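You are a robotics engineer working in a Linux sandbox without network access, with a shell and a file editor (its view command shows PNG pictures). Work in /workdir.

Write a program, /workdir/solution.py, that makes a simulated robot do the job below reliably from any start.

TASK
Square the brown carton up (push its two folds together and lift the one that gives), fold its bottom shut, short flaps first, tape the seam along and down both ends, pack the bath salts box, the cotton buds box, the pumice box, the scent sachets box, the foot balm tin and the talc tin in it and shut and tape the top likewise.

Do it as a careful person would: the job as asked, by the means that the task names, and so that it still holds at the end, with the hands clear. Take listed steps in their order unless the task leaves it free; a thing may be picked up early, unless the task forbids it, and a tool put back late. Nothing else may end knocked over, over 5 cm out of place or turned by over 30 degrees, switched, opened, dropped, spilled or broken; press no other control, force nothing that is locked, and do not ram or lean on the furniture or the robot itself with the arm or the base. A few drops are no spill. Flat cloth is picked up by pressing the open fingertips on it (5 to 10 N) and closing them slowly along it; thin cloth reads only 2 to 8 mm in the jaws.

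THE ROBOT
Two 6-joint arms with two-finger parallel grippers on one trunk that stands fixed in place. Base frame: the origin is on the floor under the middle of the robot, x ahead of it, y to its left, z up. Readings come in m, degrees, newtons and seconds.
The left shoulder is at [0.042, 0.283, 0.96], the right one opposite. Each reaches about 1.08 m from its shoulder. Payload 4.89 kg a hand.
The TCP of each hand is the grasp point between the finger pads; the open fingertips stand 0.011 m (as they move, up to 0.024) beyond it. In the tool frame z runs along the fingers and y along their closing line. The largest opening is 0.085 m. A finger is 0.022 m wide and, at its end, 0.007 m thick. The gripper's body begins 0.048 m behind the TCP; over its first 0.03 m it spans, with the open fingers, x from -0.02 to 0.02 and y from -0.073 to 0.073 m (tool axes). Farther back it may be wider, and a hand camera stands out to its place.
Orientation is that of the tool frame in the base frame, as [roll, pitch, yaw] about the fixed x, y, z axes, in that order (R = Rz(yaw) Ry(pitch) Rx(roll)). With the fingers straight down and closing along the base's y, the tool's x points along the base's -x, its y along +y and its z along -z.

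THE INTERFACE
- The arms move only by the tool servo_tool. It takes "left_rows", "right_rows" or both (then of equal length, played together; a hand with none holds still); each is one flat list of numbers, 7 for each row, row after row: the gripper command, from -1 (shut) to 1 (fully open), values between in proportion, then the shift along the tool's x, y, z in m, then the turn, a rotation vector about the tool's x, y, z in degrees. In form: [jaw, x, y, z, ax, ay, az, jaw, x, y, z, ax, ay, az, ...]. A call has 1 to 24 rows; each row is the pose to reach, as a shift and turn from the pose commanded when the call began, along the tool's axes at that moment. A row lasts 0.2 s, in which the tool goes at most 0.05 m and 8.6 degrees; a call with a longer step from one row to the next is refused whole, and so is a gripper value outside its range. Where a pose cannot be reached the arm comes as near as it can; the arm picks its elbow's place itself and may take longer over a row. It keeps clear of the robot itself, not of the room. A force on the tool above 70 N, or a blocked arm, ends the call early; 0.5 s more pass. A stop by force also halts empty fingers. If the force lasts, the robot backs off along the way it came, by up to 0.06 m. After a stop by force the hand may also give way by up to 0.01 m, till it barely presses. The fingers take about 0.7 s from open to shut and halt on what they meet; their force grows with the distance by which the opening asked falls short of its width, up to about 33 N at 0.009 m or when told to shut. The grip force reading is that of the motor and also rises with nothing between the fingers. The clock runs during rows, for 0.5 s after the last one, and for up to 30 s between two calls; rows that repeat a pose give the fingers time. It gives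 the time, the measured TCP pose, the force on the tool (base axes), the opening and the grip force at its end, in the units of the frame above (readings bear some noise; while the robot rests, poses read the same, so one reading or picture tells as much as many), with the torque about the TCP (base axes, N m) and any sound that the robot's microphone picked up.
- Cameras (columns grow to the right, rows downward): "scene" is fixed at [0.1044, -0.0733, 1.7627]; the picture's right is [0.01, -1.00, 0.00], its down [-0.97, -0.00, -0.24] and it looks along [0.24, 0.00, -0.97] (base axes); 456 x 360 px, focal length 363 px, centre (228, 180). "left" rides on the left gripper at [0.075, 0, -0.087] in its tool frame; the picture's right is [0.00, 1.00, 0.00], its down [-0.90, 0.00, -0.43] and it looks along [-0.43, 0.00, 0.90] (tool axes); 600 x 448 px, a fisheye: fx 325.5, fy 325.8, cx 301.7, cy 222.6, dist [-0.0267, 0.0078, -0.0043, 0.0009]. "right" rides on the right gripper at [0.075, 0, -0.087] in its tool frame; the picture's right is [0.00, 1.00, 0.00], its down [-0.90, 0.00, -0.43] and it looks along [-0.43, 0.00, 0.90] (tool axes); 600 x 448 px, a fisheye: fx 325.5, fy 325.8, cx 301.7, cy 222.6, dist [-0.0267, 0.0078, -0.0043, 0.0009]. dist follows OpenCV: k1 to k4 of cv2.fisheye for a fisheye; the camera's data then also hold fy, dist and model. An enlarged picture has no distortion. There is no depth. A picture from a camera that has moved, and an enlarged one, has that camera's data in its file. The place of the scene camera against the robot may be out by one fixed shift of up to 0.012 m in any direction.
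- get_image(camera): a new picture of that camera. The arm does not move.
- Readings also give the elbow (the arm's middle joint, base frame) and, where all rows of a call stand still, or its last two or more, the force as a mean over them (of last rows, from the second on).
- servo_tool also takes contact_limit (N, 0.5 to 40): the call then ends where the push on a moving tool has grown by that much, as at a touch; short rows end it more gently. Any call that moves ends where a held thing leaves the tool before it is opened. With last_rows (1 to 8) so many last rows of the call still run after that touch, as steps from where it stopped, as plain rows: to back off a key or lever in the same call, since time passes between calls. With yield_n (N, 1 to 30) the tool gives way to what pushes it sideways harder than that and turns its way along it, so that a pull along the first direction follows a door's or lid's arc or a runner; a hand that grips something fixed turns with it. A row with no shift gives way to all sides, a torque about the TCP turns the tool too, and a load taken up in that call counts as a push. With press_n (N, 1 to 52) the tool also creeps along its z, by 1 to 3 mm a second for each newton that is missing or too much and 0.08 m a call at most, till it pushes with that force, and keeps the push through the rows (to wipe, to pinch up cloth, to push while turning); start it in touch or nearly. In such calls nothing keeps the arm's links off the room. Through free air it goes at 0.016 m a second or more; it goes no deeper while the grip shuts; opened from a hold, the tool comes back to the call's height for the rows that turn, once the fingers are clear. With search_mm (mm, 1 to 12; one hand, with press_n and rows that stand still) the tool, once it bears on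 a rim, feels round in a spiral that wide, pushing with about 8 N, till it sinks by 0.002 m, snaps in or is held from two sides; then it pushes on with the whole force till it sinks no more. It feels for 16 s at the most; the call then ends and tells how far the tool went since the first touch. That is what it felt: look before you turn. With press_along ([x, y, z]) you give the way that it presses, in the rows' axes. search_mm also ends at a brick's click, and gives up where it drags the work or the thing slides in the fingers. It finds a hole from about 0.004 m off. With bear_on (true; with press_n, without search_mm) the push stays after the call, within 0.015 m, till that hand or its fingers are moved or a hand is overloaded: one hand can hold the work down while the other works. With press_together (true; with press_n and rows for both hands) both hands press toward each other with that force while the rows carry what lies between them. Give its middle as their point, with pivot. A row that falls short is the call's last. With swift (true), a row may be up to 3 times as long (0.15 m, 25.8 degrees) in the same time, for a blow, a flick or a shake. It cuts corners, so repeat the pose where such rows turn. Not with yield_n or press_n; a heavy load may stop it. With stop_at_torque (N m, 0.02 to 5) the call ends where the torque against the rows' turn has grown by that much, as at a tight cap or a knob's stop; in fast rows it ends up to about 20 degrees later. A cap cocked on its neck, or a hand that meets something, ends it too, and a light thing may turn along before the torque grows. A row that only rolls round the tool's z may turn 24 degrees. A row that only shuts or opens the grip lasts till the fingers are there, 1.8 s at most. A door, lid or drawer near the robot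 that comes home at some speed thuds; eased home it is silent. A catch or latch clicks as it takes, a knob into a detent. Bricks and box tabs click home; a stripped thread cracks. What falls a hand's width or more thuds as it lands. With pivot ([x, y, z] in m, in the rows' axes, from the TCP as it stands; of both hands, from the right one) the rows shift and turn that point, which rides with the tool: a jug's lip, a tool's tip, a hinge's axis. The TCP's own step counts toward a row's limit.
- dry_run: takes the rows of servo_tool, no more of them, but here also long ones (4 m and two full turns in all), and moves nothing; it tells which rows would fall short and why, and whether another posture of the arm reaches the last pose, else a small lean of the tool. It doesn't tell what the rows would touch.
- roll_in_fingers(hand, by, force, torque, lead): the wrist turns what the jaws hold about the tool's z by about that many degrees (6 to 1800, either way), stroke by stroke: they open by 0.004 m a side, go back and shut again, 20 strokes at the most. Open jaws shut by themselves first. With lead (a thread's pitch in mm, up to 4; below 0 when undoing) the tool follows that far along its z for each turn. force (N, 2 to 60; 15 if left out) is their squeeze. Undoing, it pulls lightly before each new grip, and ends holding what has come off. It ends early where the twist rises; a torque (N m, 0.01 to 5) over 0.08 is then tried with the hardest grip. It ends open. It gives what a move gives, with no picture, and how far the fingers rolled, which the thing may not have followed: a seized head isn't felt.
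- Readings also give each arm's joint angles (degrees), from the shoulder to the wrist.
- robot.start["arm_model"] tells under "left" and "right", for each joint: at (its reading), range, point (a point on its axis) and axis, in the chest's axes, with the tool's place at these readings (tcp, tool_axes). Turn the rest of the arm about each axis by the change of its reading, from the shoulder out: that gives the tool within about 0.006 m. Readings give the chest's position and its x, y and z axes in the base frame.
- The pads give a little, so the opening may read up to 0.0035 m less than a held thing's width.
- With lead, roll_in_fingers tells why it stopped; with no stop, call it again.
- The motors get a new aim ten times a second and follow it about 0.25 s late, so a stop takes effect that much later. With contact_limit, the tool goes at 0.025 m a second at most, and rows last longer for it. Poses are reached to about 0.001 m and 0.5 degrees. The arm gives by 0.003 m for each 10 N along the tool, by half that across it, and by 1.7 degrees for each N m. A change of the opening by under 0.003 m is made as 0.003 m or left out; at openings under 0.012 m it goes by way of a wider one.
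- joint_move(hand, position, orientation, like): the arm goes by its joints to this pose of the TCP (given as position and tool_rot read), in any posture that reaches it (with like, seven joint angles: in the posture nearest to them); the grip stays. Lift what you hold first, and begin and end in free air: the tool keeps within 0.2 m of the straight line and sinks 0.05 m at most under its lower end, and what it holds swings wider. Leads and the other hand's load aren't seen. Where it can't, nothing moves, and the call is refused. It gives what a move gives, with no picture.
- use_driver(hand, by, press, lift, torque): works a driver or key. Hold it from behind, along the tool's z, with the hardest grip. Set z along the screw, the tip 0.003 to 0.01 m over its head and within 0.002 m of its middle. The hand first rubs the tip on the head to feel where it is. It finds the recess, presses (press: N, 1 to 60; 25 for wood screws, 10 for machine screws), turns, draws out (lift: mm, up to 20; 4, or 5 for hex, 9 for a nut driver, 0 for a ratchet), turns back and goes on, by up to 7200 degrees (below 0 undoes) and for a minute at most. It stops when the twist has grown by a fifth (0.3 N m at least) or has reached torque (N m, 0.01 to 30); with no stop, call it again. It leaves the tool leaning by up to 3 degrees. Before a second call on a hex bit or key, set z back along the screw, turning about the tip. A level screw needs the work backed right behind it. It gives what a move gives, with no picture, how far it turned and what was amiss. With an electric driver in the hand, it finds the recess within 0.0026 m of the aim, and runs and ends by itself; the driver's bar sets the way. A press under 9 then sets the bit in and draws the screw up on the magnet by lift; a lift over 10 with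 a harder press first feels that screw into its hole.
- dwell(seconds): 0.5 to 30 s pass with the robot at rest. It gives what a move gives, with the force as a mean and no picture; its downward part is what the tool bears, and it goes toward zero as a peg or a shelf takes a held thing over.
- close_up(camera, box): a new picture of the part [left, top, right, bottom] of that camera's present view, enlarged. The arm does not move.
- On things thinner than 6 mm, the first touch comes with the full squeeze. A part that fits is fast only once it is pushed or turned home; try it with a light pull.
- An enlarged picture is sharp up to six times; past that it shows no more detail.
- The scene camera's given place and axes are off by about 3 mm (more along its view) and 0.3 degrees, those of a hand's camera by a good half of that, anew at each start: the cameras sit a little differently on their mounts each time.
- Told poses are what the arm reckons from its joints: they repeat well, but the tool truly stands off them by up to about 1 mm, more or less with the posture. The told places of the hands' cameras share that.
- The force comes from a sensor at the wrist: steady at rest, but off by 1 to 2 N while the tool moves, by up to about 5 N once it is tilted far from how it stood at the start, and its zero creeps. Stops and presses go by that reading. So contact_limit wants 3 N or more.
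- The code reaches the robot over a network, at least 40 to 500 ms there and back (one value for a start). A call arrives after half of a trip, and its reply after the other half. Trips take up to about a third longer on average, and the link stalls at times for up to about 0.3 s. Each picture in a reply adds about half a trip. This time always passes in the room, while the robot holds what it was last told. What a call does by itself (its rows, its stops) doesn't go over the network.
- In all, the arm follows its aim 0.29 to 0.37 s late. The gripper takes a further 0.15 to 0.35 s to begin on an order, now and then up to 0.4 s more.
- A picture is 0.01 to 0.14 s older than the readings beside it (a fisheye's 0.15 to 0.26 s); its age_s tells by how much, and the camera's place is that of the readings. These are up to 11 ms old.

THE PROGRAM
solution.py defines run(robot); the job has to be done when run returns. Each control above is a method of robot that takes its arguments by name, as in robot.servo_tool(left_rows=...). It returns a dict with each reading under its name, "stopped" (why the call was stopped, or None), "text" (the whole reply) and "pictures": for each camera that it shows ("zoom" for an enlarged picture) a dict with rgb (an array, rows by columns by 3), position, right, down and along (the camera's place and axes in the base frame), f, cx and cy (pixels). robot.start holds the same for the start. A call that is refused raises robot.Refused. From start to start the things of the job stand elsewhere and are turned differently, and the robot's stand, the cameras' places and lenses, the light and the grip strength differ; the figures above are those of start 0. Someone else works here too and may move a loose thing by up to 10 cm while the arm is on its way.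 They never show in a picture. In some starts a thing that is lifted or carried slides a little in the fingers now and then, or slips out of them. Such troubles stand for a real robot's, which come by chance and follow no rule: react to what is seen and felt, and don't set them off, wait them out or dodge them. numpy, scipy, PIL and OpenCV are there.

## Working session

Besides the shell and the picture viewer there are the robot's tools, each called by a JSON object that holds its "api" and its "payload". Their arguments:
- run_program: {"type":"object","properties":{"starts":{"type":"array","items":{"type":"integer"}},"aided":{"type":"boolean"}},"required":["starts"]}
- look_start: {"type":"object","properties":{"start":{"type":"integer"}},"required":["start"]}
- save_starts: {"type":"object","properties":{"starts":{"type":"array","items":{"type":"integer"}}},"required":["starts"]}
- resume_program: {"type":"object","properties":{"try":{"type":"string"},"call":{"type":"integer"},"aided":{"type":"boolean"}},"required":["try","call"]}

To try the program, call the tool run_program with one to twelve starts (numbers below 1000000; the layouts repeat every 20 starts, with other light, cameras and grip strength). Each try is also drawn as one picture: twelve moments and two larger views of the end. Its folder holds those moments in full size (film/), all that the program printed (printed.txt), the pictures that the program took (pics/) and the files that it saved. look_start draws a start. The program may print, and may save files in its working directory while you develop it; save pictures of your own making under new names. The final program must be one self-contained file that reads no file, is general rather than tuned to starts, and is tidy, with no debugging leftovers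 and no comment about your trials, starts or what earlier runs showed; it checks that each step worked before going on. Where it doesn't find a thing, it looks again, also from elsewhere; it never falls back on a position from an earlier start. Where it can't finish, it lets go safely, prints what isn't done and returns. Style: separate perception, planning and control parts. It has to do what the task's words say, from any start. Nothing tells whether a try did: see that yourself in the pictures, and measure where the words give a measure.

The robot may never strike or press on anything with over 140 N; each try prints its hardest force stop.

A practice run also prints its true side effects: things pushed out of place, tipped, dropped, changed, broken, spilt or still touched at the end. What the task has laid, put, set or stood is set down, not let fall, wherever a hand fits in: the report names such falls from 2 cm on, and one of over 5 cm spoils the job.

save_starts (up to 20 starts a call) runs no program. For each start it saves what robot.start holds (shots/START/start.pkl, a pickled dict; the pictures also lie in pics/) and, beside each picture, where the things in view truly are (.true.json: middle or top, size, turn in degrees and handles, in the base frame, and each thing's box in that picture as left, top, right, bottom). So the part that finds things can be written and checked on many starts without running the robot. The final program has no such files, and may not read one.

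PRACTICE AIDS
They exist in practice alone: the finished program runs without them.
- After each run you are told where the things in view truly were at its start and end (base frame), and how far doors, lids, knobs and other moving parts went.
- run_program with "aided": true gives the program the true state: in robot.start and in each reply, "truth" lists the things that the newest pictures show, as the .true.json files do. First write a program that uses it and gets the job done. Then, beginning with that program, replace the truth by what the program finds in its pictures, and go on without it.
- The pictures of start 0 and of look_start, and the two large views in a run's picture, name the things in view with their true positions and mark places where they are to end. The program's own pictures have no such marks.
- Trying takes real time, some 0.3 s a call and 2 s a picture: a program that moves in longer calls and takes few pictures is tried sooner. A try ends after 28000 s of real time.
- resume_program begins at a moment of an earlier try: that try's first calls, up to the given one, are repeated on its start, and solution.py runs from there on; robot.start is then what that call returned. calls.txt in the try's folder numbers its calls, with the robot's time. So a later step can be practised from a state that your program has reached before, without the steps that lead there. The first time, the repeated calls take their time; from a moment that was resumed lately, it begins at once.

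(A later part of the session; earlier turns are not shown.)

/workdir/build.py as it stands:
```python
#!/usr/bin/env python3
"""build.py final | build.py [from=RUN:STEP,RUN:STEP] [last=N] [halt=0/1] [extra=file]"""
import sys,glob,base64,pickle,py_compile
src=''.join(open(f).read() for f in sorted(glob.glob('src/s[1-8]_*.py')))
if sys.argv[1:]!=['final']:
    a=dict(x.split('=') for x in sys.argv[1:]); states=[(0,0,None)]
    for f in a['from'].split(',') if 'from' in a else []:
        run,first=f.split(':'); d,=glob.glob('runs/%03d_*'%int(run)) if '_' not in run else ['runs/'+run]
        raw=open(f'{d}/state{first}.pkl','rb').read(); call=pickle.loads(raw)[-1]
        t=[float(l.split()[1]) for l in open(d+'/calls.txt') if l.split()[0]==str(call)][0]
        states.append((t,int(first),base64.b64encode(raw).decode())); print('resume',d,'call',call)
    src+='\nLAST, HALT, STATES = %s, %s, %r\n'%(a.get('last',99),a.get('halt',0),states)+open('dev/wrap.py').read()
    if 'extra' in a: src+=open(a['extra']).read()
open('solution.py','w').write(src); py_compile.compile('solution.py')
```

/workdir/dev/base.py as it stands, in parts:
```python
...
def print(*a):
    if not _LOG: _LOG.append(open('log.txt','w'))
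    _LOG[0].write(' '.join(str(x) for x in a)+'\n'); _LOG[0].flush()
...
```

{"api": "run_program", "payload": {"starts": [142,146,147], "aided": true}}

```text
start 142: the program ran to its end; ended at 399 s after 162 calls; force stops 0; side effects: none; picture: runs/088_start142/film.png
truly, at the start (base frame, m): bath salts box middle [0.484, -0.267, 0.766], turned -39.0 degrees; brown carton inside top [0.679, 0.183, 0.826], turned -135.0 degrees; cotton buds box middle [0.564, -0.158, 0.764], turned -135.0 degrees; pumice box middle [0.414, -0.166, 0.762], turned -135.0 degrees; scent sachets box middle [0.49, -0.09, 0.763], turned -135.0 degrees; foot balm tin middle [0.328, -0.047, 0.763], turned 80.0 degrees; talc tin middle [0.381, 0.025, 0.767], turned 13.0 degrees; brown carton right top flap middle [0.64, -0.039, 0.752], turned to -0.0 degrees (shut 90.0, open 0.0); carton leaflet middle [0.769, -0.246, 0.873], turned -142.0 degrees; brown carton left bottom flap middle [0.675, 0.237, 0.756], turned to 0.0 degrees (shut 90.0, open 0.0); brown carton back top flap middle [0.667, -0.017, 0.759], turned to 0.0 degrees (shut 90.0, open 0.0); brown carton right wall middle [0.58, 0.021, 0.752], turned to 2.0 degrees (shut 90.0, open 0.0); brown carton front bottom flap middle [0.648, 0.215, 0.75], turned to 0.0 degrees (shut 90.0, open 0.0); brown carton back wall middle [0.605, 0.046, 0.759], turned to 178.0 degrees (shut 90.0, open 0.0); brown carton left wall middle [0.736, 0.177, 0.756], turned to 2.0 degrees (shut 90.0, open 0.0); brown carton right bottom flap middle [0.52, 0.081, 0.752], turned to -0.0 degrees (shut 90.0, open 0.0)
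truly, at the end (base frame, m): brown carton middle [0.535, 0.187, 0.874], turned -133.0 degrees; bath salts box middle [0.484, -0.267, 0.766], turned -39.0 degrees; brown carton inside top [0.59, 0.134, 0.919], turned -133.0 degrees; cotton buds box middle [0.564, -0.158, 0.764], turned -135.0 degrees; pumice box middle [0.414, -0.166, 0.762], turned -135.0 degrees; scent sachets box middle [0.49, -0.09, 0.763], turned -135.0 degrees; foot balm tin middle [0.328, -0.047, 0.763], turned 80.0 degrees; talc tin middle [0.381, 0.025, 0.767], turned 13.0 degrees; brown carton right bottom flap middle [0.539, 0.078, 0.921], turned to 90.0 degrees (shut 90.0, open 0.0); brown carton left bottom flap middle [0.639, 0.187, 0.921], turned to 90.0 degrees (shut 90.0, open 0.0); brown carton right wall middle [0.512, 0.051, 0.874], turned to 88.1 degrees (shut 90.0, open 0.0); brown carton left wall middle [0.666, 0.213, 0.874], turned to 88.1 degrees (shut 90.0, open 0.0); brown carton back bottom flap middle [0.615, 0.104, 0.925], turned to 90.3 degrees (shut 90.0, open 0.0); brown carton front bottom flap middle [0.562, 0.161, 0.925], turned to 90.2 degrees (shut 90.0, open 0.0); brown carton back wall middle [0.643, 0.078, 0.874], turned to 91.9 degrees (shut 90.0, open 0.0); brown carton right top flap middle [0.512, 0.051, 0.79], turned to -0.0 degrees (shut 90.0, open 0.0)
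truly, parts that move: brown carton right top flap turns from 90 (shut) to 0 (open) degrees: -0 at the start, -0 to -0 on the way, -0 at the end; brown carton left bottom flap turns from 90 (shut) to 0 (open) degrees: 0 at the start, 0 to 134.6 on the way, 90 at the end; brown carton back top flap turns from 90 (shut) to 0 (open) degrees: 0 at the start, -0.2 to 1.7 on the way, 1.2 at the end; brown carton right wall turns from 90 (shut) to 0 (open) degrees: 2 at the start, 2 to 89.9 on the way, 88.1 at the end; brown carton front bottom flap turns from 90 (shut) to 0 (open) degrees: 0 at the start, 0 to 90.3 on the way, 90.2 at the end; brown carton back wall turns from 90 (shut) to 0 (open) degrees: 178 at the start, 52.5 to 178 on the way, 91.9 at the end; brown carton left wall turns from 90 (shut) to 0 (open) degrees: 2 at the start, 2 to 127.5 on the way, 88.1 at the end; brown carton right bottom flap turns from 90 (shut) to 0 (open) degrees: -0 at the start, -0 to 148 on the way, 90 at the end

start 146: the program ran to its end; ended at 481 s after 196 calls; force stops 0; side effects: none; picture: runs/088_start146/film.png
truly, at the start (base frame, m): bath salts box middle [0.469, -0.231, 0.766], turned -136.0 degrees; brown carton inside top [0.672, 0.185, 0.826], turned -136.0 degrees; cotton buds box middle [0.528, -0.156, 0.764], turned 157.0 degrees; pumice box middle [0.409, -0.111, 0.762], turned 133.0 degrees; scent sachets box middle [0.477, -0.084, 0.763], turned -136.0 degrees; foot balm tin middle [0.301, -0.061, 0.763], turned -108.0 degrees; talc tin middle [0.43, 0.003, 0.767], turned 89.0 degrees; brown carton left bottom flap middle [0.669, 0.239, 0.756], turned to 0.0 degrees (shut 90.0, open 0.0); carton leaflet middle [0.776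, -0.24, 0.873], turned -136.0 degrees; brown carton back top flap middle [0.656, -0.015, 0.759], turned to 0.0 degrees (shut 90.0, open 0.0); brown carton front bottom flap middle [0.641, 0.217, 0.75], turned to 0.0 degrees (shut 90.0, open 0.0); brown carton right wall middle [0.569, 0.025, 0.752], turned to 2.0 degrees (shut 90.0, open 0.0); brown carton back wall middle [0.595, 0.049, 0.759], turned to 178.0 degrees (shut 90.0, open 0.0); brown carton left wall middle [0.728, 0.178, 0.756], turned to 2.0 degrees (shut 90.0, open 0.0); red tape gun middle [0.899, 0.326, 0.777], turned -48.0 degrees; brown carton right bottom flap middle [0.51, 0.086, 0.752], turned to -0.0 degrees (shut 90.0, open 0.0)
truly, at the end (base frame, m): brown carton middle [0.527, 0.194, 0.874], turned -135.0 degrees; bath salts box middle [0.469, -0.231, 0.766], turned -136.0 degrees; brown carton inside top [0.581, 0.14, 0.919], turned -135.0 degrees; cotton buds box middle [0.528, -0.156, 0.764], turned 157.0 degrees; pumice box middle [0.409, -0.111, 0.762], turned 133.0 degrees; scent sachets box middle [0.478, -0.084, 0.763], turned -136.0 degrees; foot balm tin middle [0.301, -0.061, 0.763], turned -108.0 degrees; talc tin middle [0.43, 0.003, 0.767], turned 89.0 degrees; brown carton left bottom flap middle [0.63, 0.191, 0.921], turned to 90.0 degrees (shut 90.0, open 0.0); brown carton right bottom flap middle [0.528, 0.084, 0.921], turned to 90.0 degrees (shut 90.0, open 0.0); brown carton left wall middle [0.658, 0.217, 0.874], turned to 87.4 degrees (shut 90.0, open 0.0); brown carton right wall middle [0.5, 0.058, 0.874], turned to 87.4 degrees (shut 90.0, open 0.0); brown carton front bottom flap middle [0.554, 0.167, 0.925], turned to 90.2 degrees (shut 90.0, open 0.0);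 brown carton back bottom flap middle [0.604, 0.108, 0.925], turned to 90.3 degrees (shut 90.0, open 0.0); brown carton left top flap middle [0.658, 0.217, 0.79], turned to 0.0 degrees (shut 90.0, open 0.0); brown carton back wall middle [0.631, 0.081, 0.874], turned to 92.6 degrees (shut 90.0, open 0.0)
truly, parts that move: brown carton left bottom flap turns from 90 (shut) to 0 (open) degrees: 0 at the start, 0 to 135.6 on the way, 90 at the end; brown carton back top flap turns from 90 (shut) to 0 (open) degrees: 0 at the start, -0.3 to 1.6 on the way, 0.7 at the end; brown carton front bottom flap turns from 90 (shut) to 0 (open) degrees: 0 at the start, 0 to 90.3 on the way, 90.2 at the end; brown carton right wall turns from 90 (shut) to 0 (open) degrees: 2 at the start, 2 to 89.4 on the way, 87.4 at the end; brown carton back wall turns from 90 (shut) to 0 (open) degrees: 178 at the start, 53.1 to 178 on the way, 92.6 at the end; brown carton left wall turns from 90 (shut) to 0 (open) degrees: 2 at the start, 2 to 126.9 on the way, 87.4 at the end; brown carton right bottom flap turns from 90 (shut) to 0 (open) degrees: -0 at the start, -0 to 143.2 on the way, 90 at the end; brown carton left top flap turns from 90 (shut) to 0 (open) degrees: 0 at the start, 0 to 0 on the way, 0 at the end

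start 147: the program ran to its end; ended at 703 s after 273 calls; force stops 0; side effects: none; picture: runs/088_start147/film.png
truly, at the start (base frame, m): bath salts box middle [0.609, -0.262, 0.766], turned -36.0 degrees; brown carton inside top [0.821, 0.183, 0.826], turned -135.0 degrees; cotton buds box middle [0.721, -0.166, 0.764], turned -162.0 degrees; pumice box middle [0.555, -0.166, 0.762], turned -135.0 degrees; scent sachets box middle [0.62, -0.104, 0.763], turned 43.0 degrees; foot balm tin middle [0.452, -0.105, 0.763], turned -150.0 degrees; talc tin middle [0.514, -0.025, 0.767], turned -125.0 degrees; brown carton back bottom flap middle [0.683, 0.109, 0.759], turned to 0.0 degrees (shut 90.0, open 0.0); brown carton right bottom flap middle [0.661, 0.081, 0.752], turned to -0.0 degrees (shut 90.0, open 0.0); brown carton front bottom flap middle [0.789, 0.215, 0.75], turned to 0.0 degrees (shut 90.0, open 0.0); brown carton back wall middle [0.746, 0.046, 0.759], turned to 178.0 degrees (shut 90.0, open 0.0); brown carton right wall middle [0.721, 0.021, 0.752], turned to 2.0 degrees (shut 90.0, open 0.0); brown carton left bottom flap middle [0.817, 0.237, 0.756], turned to 0.0 degrees (shut 90.0, open 0.0); packing board middle [0.813, 0.099, 0.744], turned -135.0 degrees; brown carton left wall middle [0.877, 0.177, 0.756], turned to 2.0 degrees (shut 90.0, open 0.0); brown carton back top flap middle [0.809, -0.017, 0.759], turned to 0.0 degrees (shut 90.0, open 0.0)
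truly, at the end (base frame, m): brown carton middle [0.612, 0.134, 0.874], turned -135.0 degrees; bath salts box middle [0.61, -0.262, 0.766], turned -36.0 degrees; brown carton inside top [0.666, 0.08, 0.919], turned -135.0 degrees; cotton buds box middle [0.721, -0.166, 0.764], turned -162.0 degrees; pumice box middle [0.555, -0.166, 0.762], turned -135.0 degrees; scent sachets box middle [0.62, -0.104, 0.763], turned 43.0 degrees; foot balm tin middle [0.452, -0.105, 0.763], turned -150.0 degrees; talc tin middle [0.514, -0.025, 0.767], turned -125.0 degrees; brown carton left bottom flap middle [0.717, 0.132, 0.921], turned to 90.0 degrees (shut 90.0, open 0.0); brown carton right bottom flap middle [0.614, 0.027, 0.921], turned to 90.0 degrees (shut 90.0, open 0.0); brown carton left wall middle [0.744, 0.159, 0.874], turned to 88.8 degrees (shut 90.0, open 0.0); brown carton right wall middle [0.587, 0.0, 0.874], turned to 88.8 degrees (shut 90.0, open 0.0); brown carton front bottom flap middle [0.639, 0.108, 0.925], turned to 90.2 degrees (shut 90.0, open 0.0); brown carton back bottom flap middle [0.692, 0.051, 0.925], turned to 90.3 degrees (shut 90.0, open 0.0); brown carton back wall middle [0.719, 0.024, 0.874], turned to 91.2 degrees (shut 90.0, open 0.0); brown carton left top flap middle [0.744, 0.159, 0.79], turned to 0.0 degrees (shut 90.0, open 0.0)
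truly, parts that move: brown carton back bottom flap turns from 90 (shut) to 0 (open) degrees: 0 at the start, 0 to 90.3 on the way, 90.3 at the end; brown carton right bottom flap turns from 90 (shut) to 0 (open) degrees: -0 at the start, -0 to 136.6 on the way, 90 at the end; brown carton front bottom flap turns from 90 (shut) to 0 (open) degrees: 0 at the start, 0 to 90.3 on the way, 90.2 at the end; brown carton back wall turns from 90 (shut) to 0 (open) degrees: 178 at the start, 53.1 to 178 on the way, 91.2 at the end; brown carton right wall turns from 90 (shut) to 0 (open) degrees: 2 at the start, 2 to 89.8 on the way, 88.8 at the end; brown carton left bottom flap turns from 90 (shut) to 0 (open) degrees: 0 at the start, 0 to 143.6 on the way, 90 at the end; brown carton left wall turns from 90 (shut) to 0 (open) degrees: 2 at the start, 2 to 126.9 on the way, 88.8 at the end; brown carton back top flap turns from 90 (shut) to 0 (open) degrees: 0 at the start, 0 to 1.7 on the way, 1.5 at the end
```

```bash
cd /workdir && for d in runs/088_*; do echo == $d; grep -h "gauge\|SETBACK\|thud\|tape_seen" $d/log.txt | cut -c1-200; done; grep -h find_carton runs/088_start146/log.txt | cut -c1-110 | tail -14
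```

```text
== runs/088_start142
93 238 gauge du -0.0 dw -0.0 true du -0.9 dw -1.4
96 244 gauge du -0.1 dw 0.1 true du 0.1 dw -1.0
100 256 gauge du -0.6 dw -1.0 true du 0.2 dw -0.1
148 366 gauge du -0.9 dw -0.9 true du -1.2 dw 2.2
162 398 tape_seen [1.0, 1.0, 1.0] (0.0s)
== runs/088_start146
96 257 gauge du -0.0 dw -0.0 true du 0.9 dw -0.1
99 264 gauge du 0.3 dw -0.2 true du 1.2 dw 0.6
103 276 gauge du -0.5 dw -1.1 true du 0.8 dw -0.6
151 395 gauge du -0.8 dw -1.2 true du 0.7 dw 3.1
167 429 SETBACK <run_path>.Setback: the carton is not to be seen as it should be ['tape', 'locate_carton']
196 481 tape_seen [1.0, 1.0, 1.0] (0.0s)
== runs/088_start147
117 318 gauge du 0.0 dw 0.0 true du -3.3 dw -0.8
120 324 gauge du -0.9 dw -1.3 true du -3.8 dw 0.4
125 346 gauge du -0.8 dw -2.0 true du -3.3 dw 1.1
161 431 SETBACK <run_path>.Setback: the gun turns in the fingers ['tape', 'lay_strip', 'go']
164 436 gauge du -6.8 dw 2.4 true du 28.4 dw 3.4
208 537 gauge du 0.0 dw 0.0 true du -1.6 dw 0.5
211 543 gauge du -1.0 dw 6.9 true du -1.9 dw 2.1
215 563 gauge du -1.5 dw -2.6 true du -0.4 dw 2.4
259 668 gauge du -0.9 dw -1.6 true du -0.8 dw 2.1
273 703 tape_seen [1.0, 1.0, 1.0] (0.0s)
161 419 find_carton sup 0.54 merit 1.40 [581.1 139. ] yaw -135.3 skew 0.0 roll -180 [0 0] [85 48] moved [3.8 5
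164 424 find_carton sup 0.45 merit 0.93 [576.6 136.4] yaw -135.2 skew 0.0 roll -180 [0 0] [90 90] moved [-0.7 
164 424 find_carton sup 0.45 merit 0.96 [576.6 136.3] yaw -135.2 skew 0.0 roll -180 [0 0] [85 48] moved [-0.7 
167 429 find_carton sup 0.55 merit 1.59 [581.1 135.4] yaw -138.1 skew 0.0 roll -180 [0 0] [90 90] moved [3.8 1
167 429 find_carton sup 0.47 merit 0.80 [582.6 133.4] yaw -138.6 skew 0.0 roll -180 [0 0] [85 48] moved [ 5.3 
170 433 find_carton sup 0.48 merit 1.02 [581.6 135. ] yaw -138.1 skew 0.0 roll -180 [0 0] [90 90] moved [4.3 1
170 433 find_carton sup 0.46 merit 0.72 [582.5 134. ] yaw -138.6 skew 0.0 roll -180 [0 0] [85 48] moved [5.2 0
173 438 find_carton sup 0.54 merit 1.79 [578.2 136.6] yaw -134.9 skew 0.0 roll -180 [0 0] [90 90] moved [1.  3
173 438 find_carton sup 0.46 merit 1.20 [578.2 136.5] yaw -134.8 skew 0.0 roll -180 [0 0] [85 48] moved [0.9 3
177 447 find_carton sup 0.67 merit 2.78 [579.8 141.7] yaw -134.3 skew 0.0 roll -180 [0 0] [90 90] moved [2.5 8
177 447 find_carton sup 0.59 merit 2.38 [579.7 142. ] yaw -134.2 skew 0.0 roll -180 [0 0] [85 48] moved [2.4 8
186 462 find_carton sup 0.58 merit 1.89 [577.3 134.6] yaw -134.2 skew 0.0 roll -180 [0 0] [90 90] moved [-2.4 
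189 467 find_carton sup 0.46 merit 1.14 [577.  137.1] yaw -135.0 skew 0.0 roll -180 [0 0] [90 90] moved [-2.8 
193 476 find_carton sup 0.75 merit 3.16 [576.9 137. ] yaw -135.3 skew 0.0 roll -180 [0 0] [90 90] moved [-2.8 
```

```bash
cd /workdir && grep -n "def find_carton" -A22 src/s3_see.py; grep -n "^SURE\|SURE, \|^CHROMA" src/*.py | head -3; ls runs/*/v*.pkl | cut -d/ -f2 | uniq -c | tr '\n' ' '; python3 - <<'EOF'
import pickle,numpy as np
from PIL import Image
a=np.array(Image.open('runs/087_start146/pics/217_right.png').convert('RGB'))
for p in ((330,120),(300,180),(270,150),(430,120),(560,300)): print(p,a[p[1]-3:p[1]+3,p[0]-3:p[0]+3].mean((0,1)).round())
a=np.array(Image.open('runs/087_start146/pics/216_left.png').convert('RGB'))
for p in ((300,90),(260,135),(300,165),(450,150),(300,260)): print(p,a[p[1]-3:p[1]+3,p[0]-3:p[0]+3].mean((0,1)).round())
EOF
```

```text
351:def find_carton(views, carton, wide=False):
352-    """The opened carton near where it is thought to be; its skew is sought while no flap holds it."""
353-    count = 3 if any(carton.top + carton.bottom) else 4
354-
355-    def carton_at(values):
356-        return Carton(*values, *carton[count:])
357-
358-    shifts = product((-0.1, -0.05, 0, 0.05, 0.1), (-0.1, -0.05, 0, 0.05, 0.1), (-15, 15)) if wide else [(0, 0, 0)] * 2
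359-    starts = [np.add(carton[:count], (*shift, 0)[:count]) for shift in shifts]
360-    found = best_fit(views, lambda values: carton_at(values).faces(), starts, BROWN)
361-    return found._replace(thing=carton_at(found.thing))
362-
363-
src/s3_see.py:5:CHROMA = np.array([[1, 0], [-0.5, 0.866], [-0.5, -0.866]], np.float32)
src/s3_see.py:9:SURE, CERTAIN = 0.62, 0.78      # support from which a thing counts as found where it is sought, and where not
      5 034_start16       5 034_start2      26 035_start16      26 035_start2       4 036_start2       5 037_start2       5 038_start2       7 039_start2       4 040_start2     139 041_start16      56 041_start2      22 042_start3      70 042_start5      65 043_start0     140 043_start2      31 043_start3      45 043_start4      61 043_start5      65 043_start7      72 044_start21      58 044_start22      67 044_start28      49 044_start29     124 044_start3     113 044_start31     117 044_start32     117 044_start33     126 044_start35     119 044_start37     127 044_start38      46 044_start7      56 045_start0      36 045_start1      38 045_start11      43 045_start4      40 045_start6      34 045_start8      72 046_start1      95 046_start4      87 046_start6      29 046_start8      38 047_start1      96 047_start4      52 047_start6      85 047_start8     115 048_start10     119 048_start12     115 048_start13     106 048_start14      65 048_start15     125 048_start17      82 048_start18      75 048_start19     119 048_start23     117 048_start27     113 048_start41     134 048_start9     104 049_start1      60 049_start16     154 049_start4      76 049_start8     112 050_start43     105 050_start44     113 050_start45      27 050_start46     120 050_start47     113 050_start49     115 050_start50     132 050_start51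     118 050_start52     118 050_start55     108 050_start58     109 050_start59      27 051_start46      24 052_start46      19 053_start46     105 054_start40     142 054_start42     103 054_start48     118 054_start53      47 054_start54     103 054_start56     115 054_start57     105 054_start61      74 054_start63     105 054_start64     118 054_start66      15 054_start67     101 055_start54     112 055_start62     142 055_start63     103 055_start65     115 055_start67     121 055_start68     113 055_start69     118 055_start70     113 055_start71     113 055_start72     144 055_start73      32 055_start87     152 056_start107     103 056_start60     110 056_start63     101 056_start74     127 056_start75     112 056_start76     107 056_start77     108 056_start78     103 056_start79     108 056_start80     108 056_start81     178 056_start87       7 057_start0       7 057_start3       7 057_start7     112 059_start82     126 059_start86     169 059_start90     103 059_start91     118 060_start10     154 060_start75      91 060_start82     103 060_start90     163 062_start102     103 062_start96     110 062_start98       5 063_start102       4 067_start102      24 068_start96      34 069_start96      52 070_start98      45 072_start113      21 075_start129      27 076_start124      52 081_start132      50 081_start133      50 081_start135      54 081_start137      45 081_start139      49 081_start140      28 082_start132       9 083_start132       8 084_start132      25 085_start132      24 086_start132      41 088_start142      63 088_start146      69 088_start147 (330, 120) [255. 255. 193.]
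(300, 180) [255. 255. 199.]
(270, 150) [255. 240.  79.]
(430, 120) [242. 229. 210.]
(560, 300) [225. 202. 171.]
(300, 90) [69. 42. 16.]
(260, 135) [233. 198. 137.]
(300, 165) [255. 253. 222.]
(450, 150) [139. 132. 118.]
(300, 260) [158. 131.  97.]
```

```bash
cd /workdir && ./build.py final && wc solution.py && awk 'length>120' solution.py | wc -l && python3 -m py_compile solution.py && cp solution.py tmp/solution_v20_final.py && rm -rf tmp/src_v20 && cp -r src tmp/src_v20 && diff tmp/solution_v19_final.py solution.py
```

```text
  2475  15536 127551 solution.py
0
588a589
>         spreads[1:-3] += np.maximum(np.abs(change[1:] - np.median(change[1:])) - 0.005, 0)     # a stray width
1971c1972
<         for _ in range(TRIES + 1):
---
>         for _ in range(2 * TRIES):
2350c2351,2352
<     def gun_well_held(self):
---
>     def gun_within(self, slide, turn):
>         """The same, provided that it has slid and turned no farther than that."""
2352c2354
<         if np.greater(apart(self.gun_grip, in_hand), (0.02, 9)).any():
---
>         if np.greater(apart(self.gun_grip, in_hand), (slide, turn)).any():
2380c2382
<         self.gun_well_held()
---
>         self.gun_within(0.025, 12)
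2382c2384
<         roller = Roller(rig, frame @ pose(ASIDE[self.misses % len(ASIDE)] * Y), self.gun_well_held())
---
>         roller = Roller(rig, frame @ pose(ASIDE[self.misses % len(ASIDE)] * Y), self.gun_within(0.02, 9))
```

```bash
cd /workdir && grep -n -i -E "start [0-9]|trial|debug|pickle|open\(|truth|TODO|earlier run|runs/" solution.py | head -20; python3 -m pyflakes solution.py 2>&1 | head
```

```text
python3.13: No module named pyflakes
```

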